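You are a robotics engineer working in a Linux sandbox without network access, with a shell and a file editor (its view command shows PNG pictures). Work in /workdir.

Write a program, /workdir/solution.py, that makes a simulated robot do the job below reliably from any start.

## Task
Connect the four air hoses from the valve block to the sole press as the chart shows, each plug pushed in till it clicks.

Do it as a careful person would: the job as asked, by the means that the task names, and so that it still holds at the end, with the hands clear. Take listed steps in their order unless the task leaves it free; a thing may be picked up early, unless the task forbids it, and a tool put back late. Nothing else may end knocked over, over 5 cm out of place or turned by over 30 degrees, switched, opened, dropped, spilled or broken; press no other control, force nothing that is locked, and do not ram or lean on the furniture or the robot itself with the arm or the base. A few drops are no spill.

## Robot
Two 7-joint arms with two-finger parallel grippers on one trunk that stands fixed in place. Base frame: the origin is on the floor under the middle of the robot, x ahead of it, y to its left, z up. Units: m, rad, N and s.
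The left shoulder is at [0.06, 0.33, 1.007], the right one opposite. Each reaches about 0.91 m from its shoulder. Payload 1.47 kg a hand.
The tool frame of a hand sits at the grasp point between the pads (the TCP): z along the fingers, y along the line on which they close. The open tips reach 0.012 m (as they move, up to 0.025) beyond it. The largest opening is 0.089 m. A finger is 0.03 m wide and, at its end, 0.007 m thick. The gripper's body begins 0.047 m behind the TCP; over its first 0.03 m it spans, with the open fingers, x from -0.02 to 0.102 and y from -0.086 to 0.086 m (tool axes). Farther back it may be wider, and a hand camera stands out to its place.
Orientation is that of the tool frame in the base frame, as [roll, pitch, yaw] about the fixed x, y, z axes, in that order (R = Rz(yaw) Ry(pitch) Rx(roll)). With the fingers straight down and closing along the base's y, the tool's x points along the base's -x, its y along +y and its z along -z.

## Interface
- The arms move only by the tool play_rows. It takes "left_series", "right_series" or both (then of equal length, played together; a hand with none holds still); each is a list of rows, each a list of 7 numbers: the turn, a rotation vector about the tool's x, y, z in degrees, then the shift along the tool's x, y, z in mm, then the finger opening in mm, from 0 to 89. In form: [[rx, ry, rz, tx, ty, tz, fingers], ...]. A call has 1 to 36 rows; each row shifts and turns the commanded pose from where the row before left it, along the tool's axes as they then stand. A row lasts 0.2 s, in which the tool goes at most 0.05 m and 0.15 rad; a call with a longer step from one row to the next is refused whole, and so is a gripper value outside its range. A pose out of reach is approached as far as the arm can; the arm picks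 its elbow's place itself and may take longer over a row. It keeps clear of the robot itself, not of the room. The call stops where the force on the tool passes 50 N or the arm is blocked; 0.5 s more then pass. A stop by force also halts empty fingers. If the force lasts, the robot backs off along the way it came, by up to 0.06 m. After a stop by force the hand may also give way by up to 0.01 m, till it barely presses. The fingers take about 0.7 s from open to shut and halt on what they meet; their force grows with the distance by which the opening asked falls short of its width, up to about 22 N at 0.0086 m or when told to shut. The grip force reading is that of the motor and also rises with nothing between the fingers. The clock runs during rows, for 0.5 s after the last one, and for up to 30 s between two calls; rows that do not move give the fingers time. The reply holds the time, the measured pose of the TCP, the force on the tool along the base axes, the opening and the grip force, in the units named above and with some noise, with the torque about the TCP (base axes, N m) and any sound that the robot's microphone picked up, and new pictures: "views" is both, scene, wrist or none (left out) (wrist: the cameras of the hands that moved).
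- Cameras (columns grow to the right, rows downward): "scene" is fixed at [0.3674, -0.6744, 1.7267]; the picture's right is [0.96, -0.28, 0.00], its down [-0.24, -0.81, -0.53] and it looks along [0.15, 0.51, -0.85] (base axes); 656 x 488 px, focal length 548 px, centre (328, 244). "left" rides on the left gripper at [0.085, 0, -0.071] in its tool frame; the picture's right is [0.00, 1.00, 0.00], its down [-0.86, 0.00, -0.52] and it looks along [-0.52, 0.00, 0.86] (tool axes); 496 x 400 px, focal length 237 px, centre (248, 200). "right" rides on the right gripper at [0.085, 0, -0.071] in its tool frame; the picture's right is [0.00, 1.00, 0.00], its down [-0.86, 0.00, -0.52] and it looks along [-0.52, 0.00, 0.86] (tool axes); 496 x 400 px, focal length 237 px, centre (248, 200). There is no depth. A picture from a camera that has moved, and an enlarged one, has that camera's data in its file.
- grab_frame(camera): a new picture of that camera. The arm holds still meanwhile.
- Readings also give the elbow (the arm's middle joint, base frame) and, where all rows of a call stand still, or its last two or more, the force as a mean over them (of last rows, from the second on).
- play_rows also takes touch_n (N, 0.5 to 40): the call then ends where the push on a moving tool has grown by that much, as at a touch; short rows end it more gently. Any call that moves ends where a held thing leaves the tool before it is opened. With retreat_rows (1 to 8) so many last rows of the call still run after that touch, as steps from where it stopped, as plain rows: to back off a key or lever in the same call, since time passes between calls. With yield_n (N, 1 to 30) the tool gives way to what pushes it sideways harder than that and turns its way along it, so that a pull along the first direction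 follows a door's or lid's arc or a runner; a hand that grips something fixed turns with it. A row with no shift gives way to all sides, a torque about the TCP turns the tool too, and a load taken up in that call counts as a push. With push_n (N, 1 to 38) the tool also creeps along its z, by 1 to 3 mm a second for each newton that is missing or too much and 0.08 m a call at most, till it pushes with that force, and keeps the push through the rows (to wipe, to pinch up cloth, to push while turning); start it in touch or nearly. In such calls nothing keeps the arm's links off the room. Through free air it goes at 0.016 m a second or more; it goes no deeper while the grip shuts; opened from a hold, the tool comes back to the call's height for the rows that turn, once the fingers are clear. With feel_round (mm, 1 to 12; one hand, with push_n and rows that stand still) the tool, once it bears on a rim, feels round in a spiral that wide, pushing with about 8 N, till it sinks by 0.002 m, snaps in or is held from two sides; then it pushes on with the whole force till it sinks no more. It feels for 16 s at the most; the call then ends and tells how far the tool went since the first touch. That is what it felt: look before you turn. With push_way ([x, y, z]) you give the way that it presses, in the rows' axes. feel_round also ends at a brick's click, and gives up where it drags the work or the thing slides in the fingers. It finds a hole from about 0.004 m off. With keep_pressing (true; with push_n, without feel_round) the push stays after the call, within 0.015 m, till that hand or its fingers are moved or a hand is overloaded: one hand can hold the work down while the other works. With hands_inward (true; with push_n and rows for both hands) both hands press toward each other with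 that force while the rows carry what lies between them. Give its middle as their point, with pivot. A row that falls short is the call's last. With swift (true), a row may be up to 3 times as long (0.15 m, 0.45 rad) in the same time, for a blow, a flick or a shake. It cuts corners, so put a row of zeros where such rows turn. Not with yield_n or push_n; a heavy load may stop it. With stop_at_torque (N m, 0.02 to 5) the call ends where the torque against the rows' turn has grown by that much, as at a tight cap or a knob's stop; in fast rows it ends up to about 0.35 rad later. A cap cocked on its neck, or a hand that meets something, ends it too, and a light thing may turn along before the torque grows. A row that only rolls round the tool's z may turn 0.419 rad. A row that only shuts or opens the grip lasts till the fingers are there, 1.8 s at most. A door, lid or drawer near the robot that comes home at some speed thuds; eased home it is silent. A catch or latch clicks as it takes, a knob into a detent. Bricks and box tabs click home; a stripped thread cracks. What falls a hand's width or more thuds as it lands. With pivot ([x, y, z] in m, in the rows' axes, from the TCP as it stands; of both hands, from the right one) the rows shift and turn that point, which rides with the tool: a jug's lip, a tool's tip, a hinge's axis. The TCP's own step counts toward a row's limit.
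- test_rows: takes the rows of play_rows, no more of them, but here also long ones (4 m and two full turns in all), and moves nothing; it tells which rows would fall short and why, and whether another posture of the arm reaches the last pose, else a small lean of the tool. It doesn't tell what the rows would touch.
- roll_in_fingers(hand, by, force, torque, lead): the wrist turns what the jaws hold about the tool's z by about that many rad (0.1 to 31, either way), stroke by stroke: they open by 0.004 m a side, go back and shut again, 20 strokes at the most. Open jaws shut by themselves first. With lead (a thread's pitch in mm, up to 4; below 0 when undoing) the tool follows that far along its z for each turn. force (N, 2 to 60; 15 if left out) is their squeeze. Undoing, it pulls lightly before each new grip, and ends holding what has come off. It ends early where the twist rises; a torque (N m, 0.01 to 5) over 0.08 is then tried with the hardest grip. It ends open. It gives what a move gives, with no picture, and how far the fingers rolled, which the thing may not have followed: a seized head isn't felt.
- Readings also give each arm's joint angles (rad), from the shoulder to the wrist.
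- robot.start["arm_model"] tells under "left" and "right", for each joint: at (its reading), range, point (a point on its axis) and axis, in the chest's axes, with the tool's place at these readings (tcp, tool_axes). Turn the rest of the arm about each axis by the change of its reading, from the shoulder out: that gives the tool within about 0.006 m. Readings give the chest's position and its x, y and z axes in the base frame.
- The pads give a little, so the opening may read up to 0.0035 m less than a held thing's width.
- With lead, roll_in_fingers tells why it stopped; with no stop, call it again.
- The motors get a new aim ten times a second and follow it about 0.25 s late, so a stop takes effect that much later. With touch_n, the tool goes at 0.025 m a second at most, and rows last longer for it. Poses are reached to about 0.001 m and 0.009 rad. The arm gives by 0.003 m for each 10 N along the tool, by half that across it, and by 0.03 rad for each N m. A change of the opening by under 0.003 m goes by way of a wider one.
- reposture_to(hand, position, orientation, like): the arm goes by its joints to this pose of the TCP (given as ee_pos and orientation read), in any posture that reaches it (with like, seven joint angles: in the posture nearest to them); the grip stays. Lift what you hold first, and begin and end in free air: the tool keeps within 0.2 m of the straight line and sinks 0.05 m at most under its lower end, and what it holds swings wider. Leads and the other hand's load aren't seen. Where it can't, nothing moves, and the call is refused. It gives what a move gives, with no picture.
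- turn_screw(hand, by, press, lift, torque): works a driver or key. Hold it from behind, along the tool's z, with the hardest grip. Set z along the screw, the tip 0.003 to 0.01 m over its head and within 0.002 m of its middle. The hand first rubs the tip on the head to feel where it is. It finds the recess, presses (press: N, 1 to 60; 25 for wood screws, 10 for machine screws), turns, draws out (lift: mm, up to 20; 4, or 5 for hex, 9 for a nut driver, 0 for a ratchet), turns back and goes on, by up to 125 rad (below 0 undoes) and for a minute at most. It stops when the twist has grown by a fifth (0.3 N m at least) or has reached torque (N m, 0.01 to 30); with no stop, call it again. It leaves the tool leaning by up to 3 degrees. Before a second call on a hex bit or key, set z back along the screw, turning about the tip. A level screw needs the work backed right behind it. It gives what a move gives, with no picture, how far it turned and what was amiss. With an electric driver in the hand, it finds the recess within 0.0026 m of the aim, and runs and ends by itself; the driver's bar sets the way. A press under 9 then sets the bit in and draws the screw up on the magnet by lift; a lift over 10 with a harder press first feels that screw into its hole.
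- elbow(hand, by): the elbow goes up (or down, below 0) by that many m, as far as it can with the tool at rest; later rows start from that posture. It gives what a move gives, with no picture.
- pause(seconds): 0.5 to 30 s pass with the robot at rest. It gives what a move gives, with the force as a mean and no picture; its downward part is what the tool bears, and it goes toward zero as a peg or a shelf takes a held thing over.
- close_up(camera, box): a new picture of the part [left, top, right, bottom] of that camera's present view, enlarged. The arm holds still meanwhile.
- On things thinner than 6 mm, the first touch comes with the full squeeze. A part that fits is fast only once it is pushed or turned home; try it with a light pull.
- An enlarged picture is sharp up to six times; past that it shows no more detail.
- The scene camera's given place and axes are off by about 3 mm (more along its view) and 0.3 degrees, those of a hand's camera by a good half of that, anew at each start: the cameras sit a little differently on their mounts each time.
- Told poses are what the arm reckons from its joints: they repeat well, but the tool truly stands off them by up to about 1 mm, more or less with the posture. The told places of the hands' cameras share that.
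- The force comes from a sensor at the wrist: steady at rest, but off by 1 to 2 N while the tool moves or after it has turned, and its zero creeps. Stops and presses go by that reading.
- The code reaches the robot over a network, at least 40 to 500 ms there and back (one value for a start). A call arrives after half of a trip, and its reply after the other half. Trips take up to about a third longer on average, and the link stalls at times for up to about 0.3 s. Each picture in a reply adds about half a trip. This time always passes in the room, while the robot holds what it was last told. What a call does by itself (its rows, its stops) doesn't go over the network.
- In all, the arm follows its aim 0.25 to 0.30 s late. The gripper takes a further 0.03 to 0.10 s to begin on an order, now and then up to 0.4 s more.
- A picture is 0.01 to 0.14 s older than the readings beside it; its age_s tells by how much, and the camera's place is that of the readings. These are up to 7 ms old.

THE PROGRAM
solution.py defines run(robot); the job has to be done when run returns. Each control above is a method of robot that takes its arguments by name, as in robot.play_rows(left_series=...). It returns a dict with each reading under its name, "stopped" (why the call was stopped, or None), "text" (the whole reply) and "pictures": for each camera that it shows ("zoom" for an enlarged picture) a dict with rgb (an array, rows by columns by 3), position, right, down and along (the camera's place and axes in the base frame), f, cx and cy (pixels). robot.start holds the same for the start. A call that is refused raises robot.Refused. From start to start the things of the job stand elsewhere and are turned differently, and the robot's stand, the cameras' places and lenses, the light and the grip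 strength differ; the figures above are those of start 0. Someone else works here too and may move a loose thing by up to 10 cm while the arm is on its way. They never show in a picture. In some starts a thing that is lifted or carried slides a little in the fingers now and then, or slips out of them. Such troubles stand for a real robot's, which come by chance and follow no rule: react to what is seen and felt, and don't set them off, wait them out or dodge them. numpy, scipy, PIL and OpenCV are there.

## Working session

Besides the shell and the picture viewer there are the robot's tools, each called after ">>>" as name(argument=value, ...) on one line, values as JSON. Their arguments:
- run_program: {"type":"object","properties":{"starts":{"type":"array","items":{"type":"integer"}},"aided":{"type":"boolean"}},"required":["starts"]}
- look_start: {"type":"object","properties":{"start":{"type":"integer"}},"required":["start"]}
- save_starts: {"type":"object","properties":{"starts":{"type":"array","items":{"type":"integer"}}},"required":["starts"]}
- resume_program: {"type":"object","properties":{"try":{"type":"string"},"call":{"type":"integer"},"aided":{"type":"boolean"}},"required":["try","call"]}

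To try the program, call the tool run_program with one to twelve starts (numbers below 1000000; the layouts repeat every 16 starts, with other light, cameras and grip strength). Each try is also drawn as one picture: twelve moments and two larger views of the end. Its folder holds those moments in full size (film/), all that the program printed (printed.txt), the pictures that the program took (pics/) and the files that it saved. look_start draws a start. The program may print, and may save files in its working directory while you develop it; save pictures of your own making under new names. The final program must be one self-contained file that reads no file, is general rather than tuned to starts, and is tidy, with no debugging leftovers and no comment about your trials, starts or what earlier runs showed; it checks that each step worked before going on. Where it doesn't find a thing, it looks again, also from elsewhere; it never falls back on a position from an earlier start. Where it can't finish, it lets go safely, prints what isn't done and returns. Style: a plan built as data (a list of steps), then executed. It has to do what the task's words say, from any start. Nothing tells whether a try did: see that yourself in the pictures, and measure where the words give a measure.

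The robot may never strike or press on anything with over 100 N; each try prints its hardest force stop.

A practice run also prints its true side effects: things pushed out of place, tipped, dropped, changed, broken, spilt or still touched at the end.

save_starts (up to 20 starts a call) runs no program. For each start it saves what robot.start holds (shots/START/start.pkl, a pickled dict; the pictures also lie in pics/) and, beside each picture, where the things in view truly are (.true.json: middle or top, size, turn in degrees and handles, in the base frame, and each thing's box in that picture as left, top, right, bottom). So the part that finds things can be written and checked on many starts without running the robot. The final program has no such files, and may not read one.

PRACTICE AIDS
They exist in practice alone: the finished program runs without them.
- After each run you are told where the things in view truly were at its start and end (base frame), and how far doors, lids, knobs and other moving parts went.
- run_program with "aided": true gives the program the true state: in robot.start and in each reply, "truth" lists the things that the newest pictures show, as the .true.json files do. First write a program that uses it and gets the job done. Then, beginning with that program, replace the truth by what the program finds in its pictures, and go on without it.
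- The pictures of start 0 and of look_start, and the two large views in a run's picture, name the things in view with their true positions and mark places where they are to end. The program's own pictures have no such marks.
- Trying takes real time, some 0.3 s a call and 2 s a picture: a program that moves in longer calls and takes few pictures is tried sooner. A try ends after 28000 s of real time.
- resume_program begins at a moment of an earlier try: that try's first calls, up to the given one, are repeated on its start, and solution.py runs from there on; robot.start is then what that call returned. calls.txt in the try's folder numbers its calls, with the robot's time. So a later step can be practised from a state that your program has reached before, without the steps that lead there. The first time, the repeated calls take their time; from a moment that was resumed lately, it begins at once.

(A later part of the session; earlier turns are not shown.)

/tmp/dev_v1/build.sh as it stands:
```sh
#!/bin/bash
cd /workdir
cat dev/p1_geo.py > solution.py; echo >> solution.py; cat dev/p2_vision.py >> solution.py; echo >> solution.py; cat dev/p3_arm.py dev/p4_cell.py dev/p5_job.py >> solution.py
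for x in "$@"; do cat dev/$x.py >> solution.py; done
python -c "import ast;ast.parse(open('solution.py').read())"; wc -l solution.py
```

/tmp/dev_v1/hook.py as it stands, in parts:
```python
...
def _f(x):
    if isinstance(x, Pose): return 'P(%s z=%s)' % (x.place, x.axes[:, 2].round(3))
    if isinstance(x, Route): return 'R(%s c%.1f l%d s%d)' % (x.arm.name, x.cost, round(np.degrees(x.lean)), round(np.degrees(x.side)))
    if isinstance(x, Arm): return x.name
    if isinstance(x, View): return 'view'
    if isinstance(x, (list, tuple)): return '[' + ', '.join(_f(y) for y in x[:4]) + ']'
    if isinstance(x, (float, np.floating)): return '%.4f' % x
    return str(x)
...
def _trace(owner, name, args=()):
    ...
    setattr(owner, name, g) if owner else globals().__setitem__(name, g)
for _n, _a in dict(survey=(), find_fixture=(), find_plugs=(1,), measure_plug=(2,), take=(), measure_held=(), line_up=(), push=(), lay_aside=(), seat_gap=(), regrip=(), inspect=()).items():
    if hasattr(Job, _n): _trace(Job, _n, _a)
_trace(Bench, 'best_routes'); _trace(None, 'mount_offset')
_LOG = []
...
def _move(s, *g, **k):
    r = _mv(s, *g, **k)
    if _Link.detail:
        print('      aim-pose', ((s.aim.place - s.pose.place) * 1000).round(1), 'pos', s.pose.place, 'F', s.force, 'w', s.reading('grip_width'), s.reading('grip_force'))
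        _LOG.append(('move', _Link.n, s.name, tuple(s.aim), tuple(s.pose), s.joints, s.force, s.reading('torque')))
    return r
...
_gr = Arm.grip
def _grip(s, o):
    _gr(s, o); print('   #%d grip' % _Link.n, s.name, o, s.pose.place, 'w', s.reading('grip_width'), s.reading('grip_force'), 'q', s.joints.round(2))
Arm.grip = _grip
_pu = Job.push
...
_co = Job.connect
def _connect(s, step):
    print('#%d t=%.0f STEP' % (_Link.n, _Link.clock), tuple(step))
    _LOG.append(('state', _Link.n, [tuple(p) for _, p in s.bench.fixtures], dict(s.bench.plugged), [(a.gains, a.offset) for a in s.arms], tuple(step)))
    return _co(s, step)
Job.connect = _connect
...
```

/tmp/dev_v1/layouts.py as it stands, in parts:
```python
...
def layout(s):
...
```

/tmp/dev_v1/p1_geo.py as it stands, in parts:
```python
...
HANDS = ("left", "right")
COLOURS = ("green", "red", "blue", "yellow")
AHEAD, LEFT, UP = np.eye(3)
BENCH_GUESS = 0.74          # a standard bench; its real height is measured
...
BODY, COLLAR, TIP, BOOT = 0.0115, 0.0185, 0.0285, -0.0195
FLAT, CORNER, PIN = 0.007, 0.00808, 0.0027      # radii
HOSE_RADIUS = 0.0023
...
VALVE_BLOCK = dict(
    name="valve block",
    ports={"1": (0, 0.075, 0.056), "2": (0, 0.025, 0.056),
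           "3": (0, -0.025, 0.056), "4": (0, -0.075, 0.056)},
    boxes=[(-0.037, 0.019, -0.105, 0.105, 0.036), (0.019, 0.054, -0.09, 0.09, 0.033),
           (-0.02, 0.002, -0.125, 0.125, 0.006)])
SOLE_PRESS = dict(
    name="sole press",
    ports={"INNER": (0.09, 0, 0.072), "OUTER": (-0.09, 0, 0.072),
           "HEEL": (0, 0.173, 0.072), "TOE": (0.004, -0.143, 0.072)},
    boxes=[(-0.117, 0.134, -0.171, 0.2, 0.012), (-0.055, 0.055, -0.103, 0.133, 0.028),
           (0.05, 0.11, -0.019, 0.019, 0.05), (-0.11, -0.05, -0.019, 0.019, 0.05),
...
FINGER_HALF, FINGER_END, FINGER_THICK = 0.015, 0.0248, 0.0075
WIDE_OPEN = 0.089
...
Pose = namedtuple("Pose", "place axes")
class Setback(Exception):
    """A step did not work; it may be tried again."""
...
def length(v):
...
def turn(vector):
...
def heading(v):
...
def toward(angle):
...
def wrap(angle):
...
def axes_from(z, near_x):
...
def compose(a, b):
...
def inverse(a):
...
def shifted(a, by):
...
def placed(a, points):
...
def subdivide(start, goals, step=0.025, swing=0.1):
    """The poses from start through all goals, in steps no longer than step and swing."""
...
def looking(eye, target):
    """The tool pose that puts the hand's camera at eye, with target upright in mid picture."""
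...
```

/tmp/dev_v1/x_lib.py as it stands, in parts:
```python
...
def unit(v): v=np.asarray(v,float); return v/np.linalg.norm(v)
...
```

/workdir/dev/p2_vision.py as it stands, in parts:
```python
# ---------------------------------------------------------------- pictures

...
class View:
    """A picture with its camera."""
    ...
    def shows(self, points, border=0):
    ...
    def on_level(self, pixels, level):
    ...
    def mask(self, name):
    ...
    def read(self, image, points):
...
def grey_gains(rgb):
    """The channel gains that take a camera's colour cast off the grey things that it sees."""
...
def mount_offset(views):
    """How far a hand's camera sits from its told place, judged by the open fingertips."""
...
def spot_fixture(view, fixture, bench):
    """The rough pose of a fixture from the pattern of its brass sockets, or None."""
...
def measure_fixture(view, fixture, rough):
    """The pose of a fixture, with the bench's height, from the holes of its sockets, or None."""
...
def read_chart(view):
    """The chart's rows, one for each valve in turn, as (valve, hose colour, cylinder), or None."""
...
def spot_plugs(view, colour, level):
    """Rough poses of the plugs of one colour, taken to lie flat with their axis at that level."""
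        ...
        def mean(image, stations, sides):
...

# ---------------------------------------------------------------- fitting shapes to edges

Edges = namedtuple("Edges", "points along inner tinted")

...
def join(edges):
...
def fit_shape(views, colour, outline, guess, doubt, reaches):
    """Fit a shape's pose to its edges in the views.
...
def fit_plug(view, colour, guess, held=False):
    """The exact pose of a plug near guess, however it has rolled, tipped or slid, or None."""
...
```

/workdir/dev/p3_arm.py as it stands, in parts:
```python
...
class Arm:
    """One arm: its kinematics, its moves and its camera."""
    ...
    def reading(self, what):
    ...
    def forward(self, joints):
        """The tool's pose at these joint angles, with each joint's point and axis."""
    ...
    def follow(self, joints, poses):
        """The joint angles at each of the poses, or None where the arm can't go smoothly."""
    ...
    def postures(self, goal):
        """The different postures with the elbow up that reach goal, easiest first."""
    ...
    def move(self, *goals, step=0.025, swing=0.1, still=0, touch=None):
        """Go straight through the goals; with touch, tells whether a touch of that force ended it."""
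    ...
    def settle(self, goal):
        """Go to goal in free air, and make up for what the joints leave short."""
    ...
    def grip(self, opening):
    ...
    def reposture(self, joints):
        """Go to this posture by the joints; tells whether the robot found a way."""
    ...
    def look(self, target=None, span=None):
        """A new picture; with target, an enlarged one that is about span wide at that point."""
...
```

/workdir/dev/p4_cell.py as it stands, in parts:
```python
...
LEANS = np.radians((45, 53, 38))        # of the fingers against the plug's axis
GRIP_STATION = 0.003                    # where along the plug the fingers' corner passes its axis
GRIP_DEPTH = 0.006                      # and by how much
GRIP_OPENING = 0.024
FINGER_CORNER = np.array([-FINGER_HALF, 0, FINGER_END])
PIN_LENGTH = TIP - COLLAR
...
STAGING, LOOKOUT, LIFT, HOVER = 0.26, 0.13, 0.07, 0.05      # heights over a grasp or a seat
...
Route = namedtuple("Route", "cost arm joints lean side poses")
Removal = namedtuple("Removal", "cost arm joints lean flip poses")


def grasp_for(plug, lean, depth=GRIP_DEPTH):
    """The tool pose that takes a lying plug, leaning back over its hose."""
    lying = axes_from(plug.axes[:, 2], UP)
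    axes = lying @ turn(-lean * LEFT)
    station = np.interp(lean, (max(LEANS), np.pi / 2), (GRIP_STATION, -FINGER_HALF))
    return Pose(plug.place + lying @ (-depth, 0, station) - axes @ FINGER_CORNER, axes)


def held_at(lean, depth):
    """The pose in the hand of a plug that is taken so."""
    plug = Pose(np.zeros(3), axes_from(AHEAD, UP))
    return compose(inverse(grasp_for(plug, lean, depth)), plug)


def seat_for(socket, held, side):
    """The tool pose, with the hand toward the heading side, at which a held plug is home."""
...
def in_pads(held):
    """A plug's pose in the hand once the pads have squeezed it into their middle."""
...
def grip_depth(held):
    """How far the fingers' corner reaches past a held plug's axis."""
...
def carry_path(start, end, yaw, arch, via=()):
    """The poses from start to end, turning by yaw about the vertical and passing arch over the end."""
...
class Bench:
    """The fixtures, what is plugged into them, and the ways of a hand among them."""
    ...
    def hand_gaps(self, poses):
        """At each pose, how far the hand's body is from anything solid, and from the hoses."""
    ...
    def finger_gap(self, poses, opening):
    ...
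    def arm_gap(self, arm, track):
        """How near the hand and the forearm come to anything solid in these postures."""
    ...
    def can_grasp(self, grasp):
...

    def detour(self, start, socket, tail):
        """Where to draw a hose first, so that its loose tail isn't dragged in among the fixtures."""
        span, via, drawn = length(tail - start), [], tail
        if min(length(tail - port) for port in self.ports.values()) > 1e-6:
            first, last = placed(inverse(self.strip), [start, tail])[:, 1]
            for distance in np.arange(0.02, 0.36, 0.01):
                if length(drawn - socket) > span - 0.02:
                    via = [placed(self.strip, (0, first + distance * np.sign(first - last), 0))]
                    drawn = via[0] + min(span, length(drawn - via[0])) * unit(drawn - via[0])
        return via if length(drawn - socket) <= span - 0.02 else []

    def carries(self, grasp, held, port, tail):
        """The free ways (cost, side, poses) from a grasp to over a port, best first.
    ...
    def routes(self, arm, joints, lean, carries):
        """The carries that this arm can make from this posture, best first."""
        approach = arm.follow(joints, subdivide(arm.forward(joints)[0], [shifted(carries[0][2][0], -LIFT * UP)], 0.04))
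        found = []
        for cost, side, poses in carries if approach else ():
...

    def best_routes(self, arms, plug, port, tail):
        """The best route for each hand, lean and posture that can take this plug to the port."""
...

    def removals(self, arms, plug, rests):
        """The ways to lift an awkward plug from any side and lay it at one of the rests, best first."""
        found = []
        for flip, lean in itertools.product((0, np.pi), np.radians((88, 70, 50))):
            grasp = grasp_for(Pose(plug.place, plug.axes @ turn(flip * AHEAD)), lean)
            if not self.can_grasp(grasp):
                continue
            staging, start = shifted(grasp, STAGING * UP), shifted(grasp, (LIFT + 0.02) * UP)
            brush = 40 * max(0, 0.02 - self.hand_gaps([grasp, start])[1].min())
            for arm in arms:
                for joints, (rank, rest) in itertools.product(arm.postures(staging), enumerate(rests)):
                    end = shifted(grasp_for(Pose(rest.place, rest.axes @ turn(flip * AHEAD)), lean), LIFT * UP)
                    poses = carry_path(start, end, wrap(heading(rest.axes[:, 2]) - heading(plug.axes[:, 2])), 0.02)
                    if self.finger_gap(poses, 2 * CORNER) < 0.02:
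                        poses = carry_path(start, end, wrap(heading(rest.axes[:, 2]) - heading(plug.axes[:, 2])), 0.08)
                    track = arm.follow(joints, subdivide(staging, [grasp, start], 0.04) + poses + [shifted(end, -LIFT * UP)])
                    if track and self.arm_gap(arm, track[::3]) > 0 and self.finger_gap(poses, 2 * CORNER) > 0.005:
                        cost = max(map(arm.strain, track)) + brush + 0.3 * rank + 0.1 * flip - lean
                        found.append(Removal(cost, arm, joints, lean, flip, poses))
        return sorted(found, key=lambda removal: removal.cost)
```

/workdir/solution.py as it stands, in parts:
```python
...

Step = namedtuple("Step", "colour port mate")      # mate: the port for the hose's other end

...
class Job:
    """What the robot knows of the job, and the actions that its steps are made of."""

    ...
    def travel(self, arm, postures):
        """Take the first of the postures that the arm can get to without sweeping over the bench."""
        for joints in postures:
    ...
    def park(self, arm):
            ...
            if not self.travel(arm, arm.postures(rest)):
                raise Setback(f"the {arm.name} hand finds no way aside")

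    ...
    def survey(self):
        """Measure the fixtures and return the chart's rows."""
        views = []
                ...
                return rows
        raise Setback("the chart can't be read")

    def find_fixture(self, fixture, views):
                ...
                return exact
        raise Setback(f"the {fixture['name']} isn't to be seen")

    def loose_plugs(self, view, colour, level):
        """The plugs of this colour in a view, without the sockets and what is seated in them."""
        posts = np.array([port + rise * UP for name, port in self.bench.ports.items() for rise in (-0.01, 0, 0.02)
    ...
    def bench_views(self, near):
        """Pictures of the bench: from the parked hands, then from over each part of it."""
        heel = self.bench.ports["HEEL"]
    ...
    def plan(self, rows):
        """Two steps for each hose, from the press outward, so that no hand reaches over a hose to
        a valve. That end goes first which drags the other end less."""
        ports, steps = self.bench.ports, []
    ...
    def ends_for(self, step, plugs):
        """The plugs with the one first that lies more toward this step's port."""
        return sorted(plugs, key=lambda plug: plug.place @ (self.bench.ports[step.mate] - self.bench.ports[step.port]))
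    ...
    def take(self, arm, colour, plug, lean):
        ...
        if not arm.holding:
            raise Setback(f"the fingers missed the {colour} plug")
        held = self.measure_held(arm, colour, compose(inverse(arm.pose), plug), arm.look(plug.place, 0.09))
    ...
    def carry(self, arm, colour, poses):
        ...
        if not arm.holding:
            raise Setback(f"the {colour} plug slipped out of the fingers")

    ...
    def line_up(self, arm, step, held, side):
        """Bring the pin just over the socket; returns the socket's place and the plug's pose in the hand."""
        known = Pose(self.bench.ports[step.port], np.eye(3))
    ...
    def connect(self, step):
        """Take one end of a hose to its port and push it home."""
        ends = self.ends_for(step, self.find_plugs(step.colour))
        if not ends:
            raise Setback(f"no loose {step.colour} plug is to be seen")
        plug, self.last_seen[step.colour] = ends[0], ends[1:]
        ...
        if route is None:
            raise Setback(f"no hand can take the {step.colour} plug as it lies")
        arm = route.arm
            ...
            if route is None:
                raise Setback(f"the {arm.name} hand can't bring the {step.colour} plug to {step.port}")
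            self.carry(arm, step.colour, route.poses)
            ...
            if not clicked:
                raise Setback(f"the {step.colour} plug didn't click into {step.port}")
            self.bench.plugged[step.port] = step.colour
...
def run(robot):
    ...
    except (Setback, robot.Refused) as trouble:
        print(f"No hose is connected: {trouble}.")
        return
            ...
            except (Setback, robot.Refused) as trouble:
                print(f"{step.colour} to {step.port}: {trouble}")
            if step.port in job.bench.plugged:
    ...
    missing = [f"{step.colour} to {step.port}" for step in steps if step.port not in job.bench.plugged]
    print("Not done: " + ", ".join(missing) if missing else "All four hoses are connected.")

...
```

```bash
cd /workdir; cat > dev/p5_job.py <<'E'


# ---------------------------------------------------------------- the job

Step = namedtuple("Step", "colour port mate")      # mate: the port for the hose's other end

ROUNDS, TRIES = 2, 5
LIGHT_TOUCH, SNAG, RIM_PUSH, HARDEST_PUSH = 3.0, 7.0, 6.5, 19.0
ON_RIM, FLUSH = 0.0075, 0.0015                      # gaps between a plug's collar and its socket
NUDGES = [(0, 0), (0.0025, 0), (-0.0025, 0), (0, 0.002), (0, -0.002), (0.005, 0), (-0.005, 0)]


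class Job:
    """What the robot knows of the job, and the actions that its steps are made of."""

    def __init__(self, robot):
        self.robot = robot
        self.arms = [Arm(robot, name) for name in HANDS]
        self.bench = None
        self.last_seen = {colour: [] for colour in COLOURS}

    # Getting about.

    def nearest_arms(self, point):
        return sorted(self.arms, key=lambda arm: length(arm.shoulder - point))

    def travel(self, arm, postures):
        """Take the first of the postures that the arm can get to without sweeping over the bench."""
        for joints in postures:
            if self.bench is None or self.bench.arm_gap(arm, np.linspace(arm.joints, joints, 15)[1:]) > 0.03:
                if arm.reposture(joints):
                    return True
        return False

    def withdraw(self, arm):
        """Open the fingers and rise from among the hoses, by another way if one holds the hand."""
        if arm.opening < GRIP_OPENING:
            arm.grip(GRIP_OPENING)
        _, aside, ahead = arm.aim.axes.T
        free = shifted(arm.aim, -0.03 * ahead)
        for way in (-ahead, UP + ahead * (1, 1, 0), -3 * ahead * (1, 1, 0), UP + aside, UP - aside):
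            out = shifted(free, 0.03 * way)
            inward = toward(heading(arm.shoulder - out.place)) * max(0, length(out.place - arm.shoulder) - 0.55)
            high = shifted(out, inward / 2 + max(0, self.bench.level + STAGING + 0.02 - out.place[2]) * UP)
            if not arm.move(free, out, high, touch=SNAG):
                return
        raise Setback(f"the {arm.name} hand is caught")

    def park(self, *arms):
        """Put the hands aside, where their cameras overlook the bench."""
        for arm in arms:
            if self.bench and arm.pose.place[2] < self.bench.level + STAGING - 0.03:
                self.withdraw(arm)
            if arm.opening < WIDE_OPEN:
                arm.grip(WIDE_OPEN)
            out = np.sign(arm.shoulder[1])
            rest = looking(np.array([0.38, out * 0.47, 1.24]), np.array([0.43, out * 0.28, BENCH_GUESS]))
            if length(arm.pose.place - rest.place) > 0.02 and not self.travel(arm, arm.postures(rest)):
                arm.move(Pose((arm.aim.place + rest.place) / 2, arm.aim.axes))
                if not self.travel(arm, arm.postures(rest)):
                    raise Setback(f"the {arm.name} hand finds no way aside")

    def look_from(self, eye, target, span):
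        arm, other = self.nearest_arms(eye)
        self.park(other)
        if not self.travel(arm, arm.postures(looking(eye, target))):
            return None
        return arm.look(target, span)

    # Looking the job over.

    def survey(self):
        """Measure the fixtures and return the chart's rows."""
        self.park(*self.arms)
        views = []
        for arm in self.arms:
            self.calibrate(arm)
            views += [arm.look(), View(arm.first_shot, arm.gains)]
        scene = self.robot.start["pictures"]["scene"]
        views.append(View(scene, grey_gains(scene["rgb"])))
        valves, press = self.find_fixture(VALVE_BLOCK, views), self.find_fixture(SOLE_PRESS, views)
        self.bench = Bench(valves, press)
        middle = (valves.place + press.place) / 2
        for aside, span in ((0.03, 0.65), (0.15, 0.9), (-0.15, 0.9), (0.35, 1.0), (-0.35, 1.0)):
            view = self.look_from(middle + (-0.13, aside, 0.42), middle + (0.3, aside, 0.13), span)
            rows = view and read_chart(view)
            if rows:
                return rows
        raise Setback("the chart can't be read")

    def calibrate(self, arm):
        """Find how the hand's camera sits, holding the open fingers over the light bench top."""
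        views = []
        for x, y in ((0.56, 0.4), (0.62, 0.25), (0.5, 0.12), (0.66, 0.45)):
            eye = np.array([x, y * np.sign(arm.shoulder[1]), 1.18])
            if self.travel(arm, arm.postures(looking(eye, eye + (0.06, 0, -0.44)))):
                views.append(arm.look())
                offset = mount_offset(views)
                if offset is not None:
                    arm.offset = offset
                    break
        self.park(arm)

    def find_fixture(self, fixture, views):
        more = (self.look_from(np.array([0.5, y, 1.2]), np.array([0.65, y, BENCH_GUESS]), 0.8) for y in (0.1, -0.2, 0.35, -0.45))
        for view in itertools.chain(views, filter(None, more)):
            rough = spot_fixture(view, fixture, BENCH_GUESS)
            close = rough and self.look_from(rough.place + (-0.09, 0, 0.41), rough.place + 0.06 * UP, 0.47)
            exact = close and measure_fixture(close, fixture, spot_fixture(close, fixture, BENCH_GUESS) or rough)
            if exact:
                return exact
        raise Setback(f"the {fixture['name']} isn't to be seen")

    def loose_plugs(self, view, colour, level):
        """The plugs of this colour in a view, without the sockets and what is seated in them."""
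        posts = np.array([port + rise * UP for name, port in self.bench.ports.items() for rise in (-0.01, 0, 0.02)
                          if (self.bench.plugged.get(name) == colour if rise > 0 else colour == "yellow")])
        return [plug for plug in spot_plugs(view, colour, level)
                if length(plug.place - self.bench.ports["HEEL"]) < 0.75
                and np.all(length(np.cross(posts.reshape(-1, 3) - view.eye, unit(plug.place - view.eye))) > 0.011)]

    def bench_views(self, near):
        """Pictures of the bench: from the parked hands, then from over each part of it."""
        heel = self.bench.ports["HEEL"]
        front, back = ([np.array([heel[0] + x, heel[1] + y, self.bench.level]) for y in (0.35, 0, -0.35)] for x in (-0.19, 0.05))
        for spot in near + front + back:
            self.park(*self.arms)
            yield self.nearest_arms(spot)[0].look(spot, 0.5)
        for spot in front + back:
            yield self.look_from(spot + (-0.06, 0, 0.44), spot, 0.5)

    def find_plugs(self, colour, closely=False):
        """The loose plugs of one hose; closely, each is confirmed and measured from nearby."""
        wanted = 2 - list(self.bench.plugged.values()).count(colour)
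        found, tried = [], []
        for view in filter(None, self.bench_views([plug.place for plug in self.last_seen[colour]])):
            for plug in self.loose_plugs(view, colour, self.bench.level + FLAT):
                if view.shows(plug.place, 25) and is_new(plug, tried + found) and len(found) < wanted:
                    tried.append(plug)
                    if closely or self.bench.gap(plug.place) < 0.005:
                        plug = self.examine(colour, plug, view.eye)
                    if plug and is_new(plug, found):
                        found.append(plug)
            if len(found) == wanted:
                break
        self.park(*self.arms)
        self.last_seen[colour] = found
        return found

    def examine(self, colour, rough, eye):
        """The exact pose of a plug that was spotted from eye and may lie higher than it seemed."""
        spot = rough.place + 0.03 * unit(eye - rough.place)
        view = self.look_from(spot + (-0.05, 0, 0.33), spot, 0.17)
        return view and self.measure_plug(view, colour, rough, (0, 0.04, 0.08, -0.04))

    def measure_plug(self, view, colour, guess, rises=(0, 0.02, -0.02)):
        for rise in rises:
            plugs = self.loose_plugs(view, colour, guess.place[2] + rise)
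            for rough in sorted(plugs, key=lambda plug: length(plug.place - guess.place))[:2]:
                plug = fit_plug(view, colour, rough)
                if plug:
                    return plug
        return None

    def inspect(self):
        """Strike the ports off the record in which no plug of the right colour is to be seen."""
        for fixture, pose in self.bench.fixtures:
            unseen = [name for name in fixture["ports"] if name in self.bench.plugged]
            for aside in (0, 0.1, -0.1):
                view = unseen and self.look_from(pose.place + (-0.27, aside, 0.37), pose.place + 0.08 * UP, 0.45)
                for name in list(unseen) if view else ():
                    body = self.bench.ports[name] + np.linspace(COLLAR - BODY, COLLAR + BODY, 12)[:, None] * UP
                    if view.read(view.mask(self.bench.plugged[name]), body).mean() > 0.6:
                        unseen.remove(name)
            for name in unseen:
                del self.bench.plugged[name]
        self.park(*self.arms)

    # The plan.

    def plan(self, rows):
        """Two steps for each hose, from the press outward, so that no hand reaches over a hose to
        a valve. That end goes first which disturbs the other end less."""
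        ports, steps = self.bench.ports, []
        for valve, colour, cylinder in sorted(rows, key=lambda row: length(ports[row[0]] - ports["HEEL"])):
            plugs = self.find_plugs(colour)
            pair = [Step(colour, valve, cylinder), Step(colour, cylinder, valve)]
            steps += sorted(pair, key=lambda step: self.disturbance(step, plugs))
        return steps

    def ends_for(self, step, plugs):
        """The plugs with the one first that lies more toward this step's port."""
        return sorted(plugs, key=lambda plug: plug.place @ (self.bench.ports[step.mate] - self.bench.ports[step.port]))

    def disturbance(self, step, plugs):
        """A drawn tail follows the hose; a tail that the springy hose pushes may go anywhere."""
        if len(plugs) < 2:
            return 0
        head, tail = self.ends_for(step, plugs)
        slack = length(head.place - tail.place) - length(self.bench.ports[step.port] - tail.place)
        return 10 * max(0, slack - 0.12) + max(0, 0.04 - slack)

    # Taking a plug and laying it down.

    def take(self, colour, plug, way):
        """Grip a plug; returns its pose in the hand."""
        arm = way.arm
        arm.opening = GRIP_OPENING
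        for rise, span, leeway in ((LOOKOUT, 0.22, 0.05), (0.03, 0.11, 0.015)):
            grasp = grasp_for(plug, way.lean)
            back = -0.3 * (rise - 0.03) * np.cross(grasp.axes[:, 1], -UP)
            arm.move(shifted(grasp, max(rise, LIFT) * UP + back), shifted(grasp, rise * UP + back), still=1)
            view = arm.look(plug.place, span)
            before, plug = plug, self.measure_plug(view, colour, plug)
            if not plug or length(plug.place - before.place) > leeway or plug.axes[:, 2] @ before.axes[:, 2] < 0.85:
                raise Setback(f"the {colour} plug doesn't lie as it was seen")
            if not self.bench.can_grasp(grasp_for(plug, way.lean)):
                raise Setback(f"there is no room for the hand at the {colour} plug")
        self.straddle(arm, grasp_for(plug, way.lean), crowded(view, plug))
        arm.grip(0)
        if not arm.holding:
            raise Setback(f"the fingers missed the {colour} plug")
        return compose(inverse(arm.pose), plug)

    def straddle(self, arm, grasp, comb):
        """Lower the fingers round a plug; with comb, they sweep the hoses beside it away."""
        comb = comb and self.bench.finger_gap([shifted(grasp, 0.004 * UP)], COMB_OPENING) > 0
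        if comb:
            arm.opening = GRIP_OPENING - 0.004
        arm.settle(shifted(grasp, 0.017 * UP))
        bottom = shifted(arm.aim, -0.023 * UP)
        touched = arm.move(bottom, step=0.0015, touch=LIGHT_TOUCH)
        if comb:
            arm.move(shifted(arm.aim, 0.001 * UP))
            arm.grip(COMB_OPENING)
            touched = arm.move(bottom, step=0.001, touch=LIGHT_TOUCH)
        arm.move(shifted(arm.aim, (0.001 if touched else 0.002) * UP))

    def measure_held(self, arm, colour, held, view):
        plug = fit_plug(view, colour, compose(arm.pose, in_pads(held)), held=True)
        return compose(inverse(arm.pose), plug) if plug else in_pads(held)

    def carry(self, arm, colour, poses):
        arm.move(*poses, step=0.03, swing=0.12, still=1)
        if not arm.holding:
            raise Setback(f"the {colour} plug slipped out of the fingers")

    def lay_down(self, arm, poses):
        """Follow the rest of the poses and set down what the hand holds. An empty hand is turned
        fingers down, so that no hose stays lying on it."""
        nearest = np.argmin([length(pose.place - arm.aim.place) + 0.1 * np.linalg.norm(pose.axes - arm.aim.axes) for pose in poses])
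        arm.move(*poses[nearest:], step=0.03, swing=0.12, touch=2 * SNAG)
        if arm.reading("grip_width") > HOSE_RADIUS / 2:
            arm.move(shifted(arm.aim, -(LIFT + 0.002) * UP), step=0.003, touch=LIGHT_TOUCH)
        else:
            arm.move(Pose(arm.aim.place, axes_from(-UP, arm.aim.axes[:, 0])), still=2, touch=SNAG)

    def lay_aside(self, step, plug, tail):
        """Bring a plug that can't be taken as it lies out onto the free strip."""
        view = self.nearest_arms(plug.place)[0].look()
        pixels = np.argwhere(sum(view.mask(colour) for colour in COLOURS if colour != step.colour))
        reach = max(length(plug.place - tail), length(self.bench.ports[step.port] - self.bench.ports[step.mate]))
        rests = self.bench.rests(plug, tail, reach, view.on_level(pixels[:, ::-1], self.bench.level))
        way = next((way for way in self.bench.removals(self.arms, plug, rests) if self.travel(way.arm, [way.joints])), None)
        if way is None:
            raise Setback(f"no hand can take the {step.colour} plug as it lies")
        self.take(step.colour, plug, way)
        self.lay_down(way.arm, [shifted(way.arm.aim, LIFT * UP)] + way.poses)

    # Plugging it in.

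    def line_up(self, arm, step, held, side):
        """Bring the pin just over the socket; returns the socket's place and the plug's pose in the hand."""
        socket, views = Pose(self.bench.ports[step.port], np.eye(3)), []
        for gap, span, reaches in ((HOVER - PIN_LENGTH, 0.15, (0.005, 0.003, 0.0015, 0.0008)),
                                   (0.007, 0.105, (0.002, 0.0012, 0.0007))):
            seat = seat_for(socket.place, held, side)
            if not self.bench.can_seat(seat, held):
                raise Setback(f"the {step.colour} plug sits badly in the fingers")
            self.carry(arm, step.colour, [shifted(seat, (gap + PIN_LENGTH) * UP)])
            views.append(arm.look(socket.place + (gap / 2 + 0.012) * UP, span))
            held = self.measure_held(arm, step.colour, held, views[-1])
            seen, support = fit_shape(views, "brass", socket_outline, socket, (0.003,) * 3 + (1e-4,) * 3, reaches)
            socket = seen if support > 0.35 else socket
        return socket.place, held

    def push(self, arm, seat):
        """Push the plug down, giving way to side forces; tells whether it clicked."""
        arm.move(arm.aim, still=2)
        free, inward = arm.force, toward(heading(arm.shoulder - seat.place))
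        by, arm.heard = -(0.005 if arm.pose.place[2] - seat.place[2] > PIN_LENGTH else 0.003) * UP, ""
        for _ in range(20):
            arm.move(shifted(arm.aim, by), step=0.003, still=2)
            load, short = arm.force - free, arm.pose.place[2] - seat.place[2]
            most, feed = (RIM_PUSH, 0.0015) if short > ON_RIM else (HARDEST_PUSH, 0.0022)
            if "snap" in arm.heard or not arm.holding or short < -0.002 or load[2] > most:
                break
            by = np.r_[np.clip(0.00035 * load[:2], -0.001, 0.001), -feed] + 0.27 * feed * inward * (load[2] > 1.5)
        for _ in range(5):
            load = arm.force - free
            if length(load) > 2.5:
                arm.move(shifted(arm.aim, load * (0.0003, 0.0003, 0.0007) - 0.0002 * load[2] * inward), step=0.004, still=2)
        return "snap" in arm.heard

    def push_home(self, arm, colour, socket, held, side):
        """Push a lined-up plug in, with a deeper grip where it stops half way; tells whether it is home."""
        for _ in range(4):
            if self.push(arm, seat_for(socket, held, side)):
                return True
            held = self.measure_held(arm, colour, held, arm.look(socket + 0.015 * UP, 0.1))
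            plug = compose(arm.pose, held)
            gap = placed(plug, COLLAR * UP) - socket
            if gap[2] > ON_RIM or length(gap[:2]) > 0.004 or plug.axes[2, 2] > -0.97:
                break
            if gap[2] < FLUSH:
                return True
            arm.grip(GRIP_OPENING)
            socket, held = socket + gap * (1, 1, 0), held_at(np.arccos(held.axes[2, 2]), DEEPEST_GRIP)
            arm.settle(seat_for(socket + gap[2] * UP, held, side))
            arm.grip(0)
        return False

    def insert(self, arm, step, held, side):
        for nudge in NUDGES:
            socket, held = self.line_up(arm, step, held, side)
            socket = socket + turn(side * UP) @ np.r_[nudge, 0]
            arm.settle(seat_for(socket + (PIN_LENGTH + 0.002) * UP, held, side))
            if self.push_home(arm, step.colour, socket, held, side):
                return
            arm.move(shifted(arm.aim, 0.02 * UP), step=0.004)
        raise Setback(f"the {step.colour} plug didn't click into {step.port}")

    def connect(self, step, closely):
        """Take one end of a hose to its port and push it home."""
        ends = self.ends_for(step, self.find_plugs(step.colour, closely))
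        if not ends:
            raise Setback(f"no loose {step.colour} plug is to be seen")
        tail = ends[1].place if len(ends) > 1 else self.bench.ports[step.mate]
        routes = self.bench.best_routes(self.arms, ends[0], step.port, tail)
        route = next((route for route in routes if self.travel(route.arm, [route.joints])), None)
        if route is None:
            if closely:
                self.lay_aside(step, ends[0], tail)
            return
        arm, held = route.arm, self.take(step.colour, ends[0], route)
        way_back = [shifted(arm.aim, 0.001 * UP)]
        try:
            held = self.measure_held(arm, step.colour, held, arm.look(placed(arm.pose, held.place), 0.09))
            routes = self.bench.routes(arm, arm.joints, route.lean, self.bench.carries(arm.aim, held, step.port, tail))
            route = next((route for route in routes if arm.reaches(route.poses)), None)
            if route is None:
                raise Setback(f"the {arm.name} hand can't bring the {step.colour} plug to {step.port}")
            way_back = route.poses[::-1]
            self.carry(arm, step.colour, route.poses)
            self.insert(arm, step, held, route.side)
        except (Setback, self.robot.Refused):
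            self.lay_down(arm, way_back)
            raise
        self.bench.plugged[step.port], self.last_seen[step.colour] = step.colour, ends[1:]

    def attempt(self, action, *details):
        """Do an action and clear the hands; a setback is reported instead of ending the job."""
        for deed in (lambda: action(*details), lambda: self.park(*self.arms)):
            try:
                deed()
            except (Setback, self.robot.Refused) as trouble:
                print(f"Setback: {trouble}.")


def run(robot):
    job = Job(robot)
    try:
        steps = job.plan(job.survey())
    except (Setback, robot.Refused) as trouble:
        print(f"No hose is connected: {trouble}.")
        return
    for _ in range(ROUNDS):
        for step, count in itertools.product(steps, range(TRIES)):
            if step.port not in job.bench.plugged:
                job.attempt(job.connect, step, count > 0)
        job.attempt(job.inspect)
        missing = [f"{step.colour} to {step.port}" for step in steps if step.port not in job.bench.plugged]
        if not missing:
            print("All four hoses are connected.")
            return
    print("Not done: " + ", ".join(missing) + ".")
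E
python - <<'E'
def sub(f,a,b,n=1):
    s=open(f).read(); assert s.count(a)>=1,(f,a); open(f,'w').write(s.replace(a,b,n))
f='dev/p4_cell.py'
s=open(f).read()
a=s.index('def grasp_for');b=s.index('def held_at')
s=s[:a]+'''def grasp_for(plug, lean, depth=GRIP_DEPTH):
    """The tool pose that takes a lying plug, leaning back over its hose (below 0: over its pin)."""
    lying = axes_from(np.sign(lean) * plug.axes[:, 2], UP)
    axes = lying @ turn(-abs(lean) * LEFT)
    station = np.interp(abs(lean), (max(LEANS), np.pi / 2), (GRIP_STATION, -FINGER_HALF))
    return Pose(plug.place + lying @ (-depth, 0, station) - axes @ FINGER_CORNER, axes)


'''+s[b:]
a=s.index('    def removals')
s=s[:a]+'''    def removals(self, arms, plug, rests):
        """The routes that lift an awkward plug from any side to over one of the rests, best first."""
        found = []
        for lean in np.radians((88, -88, 70, -70, 50, -50)):
            grasp = grasp_for(plug, lean)
            staging, start = shifted(grasp, STAGING * UP), shifted(grasp, LIFT * UP)
            brush = 40 * max(0, 0.02 - self.hand_gaps([grasp, start])[1].min())
            ways = []
            for rest in rests if self.can_grasp(grasp) else ():
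                end, yaw = shifted(grasp_for(rest, lean), LIFT * UP), wrap(heading(rest.axes[:, 2]) - heading(plug.axes[:, 2]))
                paths = [carry_path(start, end, yaw, arch) for arch in (0, 0.05, 0.1)]
                ways += [poses for poses in paths if self.finger_gap(poses[1:], GRIP_OPENING) > 0.015][:1]
            for arm in arms if ways else ():
                for joints, (rank, poses) in itertools.product(arm.postures(staging), enumerate(ways)):
                    track = arm.follow(joints, subdivide(staging, [grasp], 0.04) + poses + [shifted(poses[-1], -LIFT * UP)])
                    if track and self.arm_gap(arm, track[::3]) > 0:
                        cost = max(map(arm.strain, track)) + brush + 0.3 * rank - abs(lean)
                        found.append(Route(cost, arm, joints, lean, None, poses))
        return sorted(found, key=lambda route: route.cost)
'''
s=s.replace('Removal = namedtuple("Removal", "cost arm joints lean flip poses")\n','')
open(f,'w').write(s)
sub(f,'GRIP_OPENING = 0.024','DEEPEST_GRIP = 0.0095\nGRIP_OPENING, COMB_OPENING = 0.024, 0.04')
sub(f,'''    def detour(''','''    def can_seat(self, seat, held):
        """Whether a plug held so can be pushed home: enough of it in the pads, and room for the hand."""
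        return grip_depth(held) > 0.002 and self.finger_gap([seat], 2 * CORNER + 0.002) > 0 and self.hand_gaps([seat])[0][0] > 0

    def detour(''')
sub(f,'''        approach = arm.follow(joints, subdivide(arm.forward(joints)[0], [shifted(carries[0][2][0], -LIFT * UP)], 0.04))
''','''        approach = carries and arm.follow(joints, subdivide(arm.forward(joints)[0], [shifted(carries[0][2][0], -LIFT * UP)], 0.04))
''')
f='dev/p2_vision.py'
sub(f,'''

# ---------------------------------------------------------------- fitting shapes''','''

def is_new(plug, known):
    return all(length(plug.place - other.place) > 0.03 for other in known)


def crowded(view, plug):
    """Whether a hose lies where the fingers come down beside this plug."""
    lying = Pose(plug.place, axes_from(plug.axes[:, 2], UP))
    beside = itertools.product((HOSE_RADIUS - FLAT,), np.r_[-21:-9, 10:22] / 1000, (0, 0.003, 0.006))
    return view.read(sum(view.mask(colour) for colour in COLOURS), placed(lying, list(beside))).mean() > 0.04


# ---------------------------------------------------------------- fitting shapes''')
f='dev/hook.py'
sub(f,"round(np.degrees(x.side)))","round(np.degrees(x.side or 0)))")
sub(f,"measure_plug=(2,), take=()","measure_plug=(2,), push_home=(), lay_down=(), take=()")
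sub(f,"_trace(None, 'mount_offset')","_trace(None, 'mount_offset'); _trace(Bench, 'removals'); _trace(Bench, 'rests'); _trace(None, 'crowded')")
sub(f,"def _connect(s, step):","def _connect(s, step, *a):")
sub(f,"return _co(s, step)","return _co(s, step, *a)")
sub(f,"def _grip(s, o):\n    _gr(s, o); print(","def _grip(s, o):\n    _gr(s, o)\n    if o < .05: print(")
E
cat > dev/t_plan.py <<'E'
import sys,pickle,time,types
exec(''.join(open(f'dev/{n}.py').read() for n in('p1_geo','p2_vision','p3_arm','p4_cell','p5_job')))
sys.path.insert(0,'dev'); from layouts import *
np.set_printoptions(precision=2,suppress=True,linewidth=170)
robot=types.SimpleNamespace(start=pickle.load(open('shots/0/start.pkl','rb')))
job=Job(robot);arms=job.arms
for s in map(int,sys.argv[1:]):
    L=layout(s);v=np.r_[VAL[s],.74];b=job.bench=Bench(Pose(v,np.eye(3)),Pose(v+(.056,-.354,0),np.eye(3)))
    for col,V,P in(('yellow','4','OUTER'),('blue','3','TOE'),('red','2','HEEL'),('green','1','INNER')):
        A,B=[Pose(c,axes_from(a,UP)) for c,a in L[col][0]]
        seq=[(A,V),(B,P)]
        if job.disturbance(Step(col,V,P),[A,B])>job.disturbance(Step(col,P,V),[A,B]): seq.reverse()
        tail=seq[1][0].place
        for i in range(2):
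            plug,port=seq[i]
            t=time.time();r=b.best_routes(arms,plug,port,tail);via=b.detour(plug.place,b.ports[port],tail)
            if via: d=unit((tail-via[0])*(1,1,0));seq[1]=(Pose(via[0]+d*length(tail-plug.place),axes_from(d,UP)),seq[1][1])
            if not r: r=b.removals(arms,plug,b.rests(plug,tail,length(plug.place-tail),np.zeros((0,3))))
            print(s,col,port,plug.place,int(np.degrees(heading(plug.axes[:,2]))),*via,'%.1fs'%(time.time()-t),[(x.arm.name[0],round(float(x.cost),1),round(np.degrees(x.lean)),x.side and round(np.degrees(x.side))) for x in r[:2]])
            b.plugged[port]=col;tail=b.ports[port]
E
export OMP_NUM_THREADS=1; python dev/t_plan.py 0 2 3 4 7 12; bash dev/build.sh hook
```

```text
0 yellow 4 [ 0.51 -0.07  0.75] 92 [0.52 0.14 0.75] 0.4s [('r', 1.4, 45, 150)]
0 yellow OUTER [ 0.53 -0.27  0.75] -88 0.6s [('r', 1.0, 45, 240)]
0 blue 3 [0.53 0.29 0.75] 79 0.5s [('l', 1.1, 45, 120), ('l', 5.3, 45, 180)]
0 blue TOE [ 0.46 -0.29  0.75] -97 0.5s [('r', 1.0, 45, 210)]
0 red 2 [0.57 0.3  0.75] 90 0.4s [('l', 1.1, 45, 120)]
0 red HEEL [ 0.56 -0.09  0.75] -90 0.6s [('r', 3.4, 45, 210), ('r', 4.5, 45, 270)]
0 green 1 [0.47 0.36 0.75] 82 0.5s [('l', 1.1, 45, 140), ('l', 3.1, 45, 160)]
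0 green INNER [ 0.55 -0.15  0.75] -95 0.5s [('r', 3.3, 45, 200)]
2 yellow 4 [ 0.4  -0.02  0.75] 92 [0.42 0.24 0.75] 0.5s [('l', 1.4, 45, 120), ('r', 2.0, 45, 160)]
2 yellow OUTER [ 0.42 -0.16  0.75] -89 0.6s [('r', 1.1, 45, 250), ('l', 1.8, 45, 190)]
2 blue TOE [ 0.37 -0.35  0.75] -93 0.5s [('r', 1.3, 45, 220)]
2 blue 3 [0.41 0.24 0.75] 74 0.6s [('l', 1.2, 45, 140), ('l', 2.6, 45, 140)]
2 red 2 [0.46 0.42 0.75] 90 0.4s [('l', 1.1, 45, 140), ('l', 3.4, 45, 140)]
2 red HEEL [0.47 0.03 0.75] -90 0.4s [('l', 3.7, 45, 210), ('l', 5.6, 45, 200)]
2 green 1 [0.42 0.43 0.75] 79 0.4s [('l', 1.5, 45, 140), ('l', 3.0, 45, 130)]
2 green INNER [ 0.33 -0.09  0.75] -99 0.5s [('r', 3.8, 45, 200), ('l', 4.0, 45, 200)]
3 yellow 4 [0.58 0.23 0.75] 87 [0.52 0.28 0.75] 0.5s [('l', 1.1, 45, 130)]
3 yellow OUTER [ 0.56 -0.13  0.75] -83 0.7s [('r', 1.1, 45, 250), ('l', 1.4, 45, 190)]
3 blue 3 [0.51 0.41 0.75] 79 0.4s [('l', 1.2, 45, 140), ('l', 2.5, 45, 140)]
3 blue TOE [ 0.46 -0.18  0.75] -95 0.6s [('r', 1.0, 45, 230)]
3 red HEEL [0.57 0.1  0.75] -87 [0.52 0.08 0.75] 0.4s [('l', 3.3, 45, 210)]
3 red 2 [0.56 0.46 0.75] 83 0.5s [('l', 1.2, 45, 140), ('l', 5.6, 45, 160)]
3 green 1 [0.46 0.51 0.75] 90 0.4s [('l', 1.4, 45, 120), ('l', 3.2, 45, 130)]
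3 green INNER [0.41 0.11 0.75] -97 0.5s [('l', 4.6, 45, 190), ('l', 12.7, 45, 160)]
4 yellow 4 [ 0.57 -0.05  0.76] 62 [0.47 0.2  0.75] 0.6s [('r', 2.4, 45, 160)]
4 yellow OUTER [ 0.45 -0.2   0.75] -92 0.7s [('r', 1.1, 45, 240), ('l', 1.6, 45, 190)]
4 blue 3 [0.45 0.29 0.75] 90 0.4s [('l', 1.1, 45, 130)]
4 blue TOE [ 0.44 -0.29  0.75] -90 0.5s [('r', 1.1, 45, 220)]
4 red HEEL [0.52 0.04 0.75] -90 [ 0.47 -0.03  0.75] 0.4s [('l', 3.4, 45, 210)]
4 red 2 [0.51 0.36 0.75] 83 0.5s [('l', 1.1, 45, 130), ('l', 4.3, 45, 190)]
4 green 1 [0.45 0.41 0.75] 97 0.3s [('l', 1.0, 45, 140)]
4 green INNER [ 0.52 -0.11  0.75] -81 0.6s [('r', 3.6, 45, 200)]
7 yellow 4 [ 0.35 -0.14  0.75] 140 [0.47 0.18 0.75] 0.4s [('r', 0.9, 45, 160)]
7 yellow OUTER [ 0.51 -0.21  0.75] -84 0.4s [('r', 2.0, 53, 240), ('l', 2.6, 53, 180)]
7 blue TOE [ 0.43 -0.36  0.75] -91 0.5s [('r', 1.1, 45, 220)]
7 blue 3 [0.45 0.23 0.75] 90 0.5s [('l', 1.0, 45, 130), ('r', 2.7, 45, 180)]
7 red HEEL [ 0.45 -0.09  0.75] -99 0.4s [('r', 3.5, 45, 270), ('l', 3.6, 45, 220)]
7 red 2 [0.52 0.29 0.75] 82 0.4s [('l', 1.1, 45, 130)]
7 green 1 [0.54 0.37 0.75] 87 0.4s [('l', 1.0, 45, 130), ('l', 6.0, 45, 130)]
7 green INNER [ 0.39 -0.12  0.75] -108 0.4s [('r', 3.6, 45, 200), ('l', 7.1, 45, 170)]
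12 yellow 4 [0.47 0.08 0.75] 90 [0.47 0.24 0.75] 0.6s [('l', 1.1, 45, 130), ('r', 3.4, 45, 180)]
12 yellow OUTER [ 0.47 -0.16  0.75] -89 0.7s [('r', 1.1, 45, 250), ('l', 1.6, 45, 190)]
12 blue TOE [ 0.41 -0.34  0.75] -92 0.5s [('r', 1.1, 45, 220)]
12 blue 3 [0.44 0.24 0.75] 87 0.5s [('l', 1.1, 45, 130)]
12 red HEEL [0.52 0.11 0.75] -99 [0.47 0.05 0.75] 0.5s [('l', 3.0, 45, 210), ('l', 9.8, 45, 180)]
12 red 2 [0.56 0.43 0.75] 76 0.4s [('l', 1.2, 45, 140), ('l', 6.5, 45, 120)]
12 green INNER [ 0.36 -0.24  0.75] -102 0.6s [('r', 4.4, 45, 200), ('l', 12.1, 45, 160)]
12 green 1 [0.47 0.27 0.75] 90 0.4s [('l', 1.0, 45, 140)]
1415 solution.py
```

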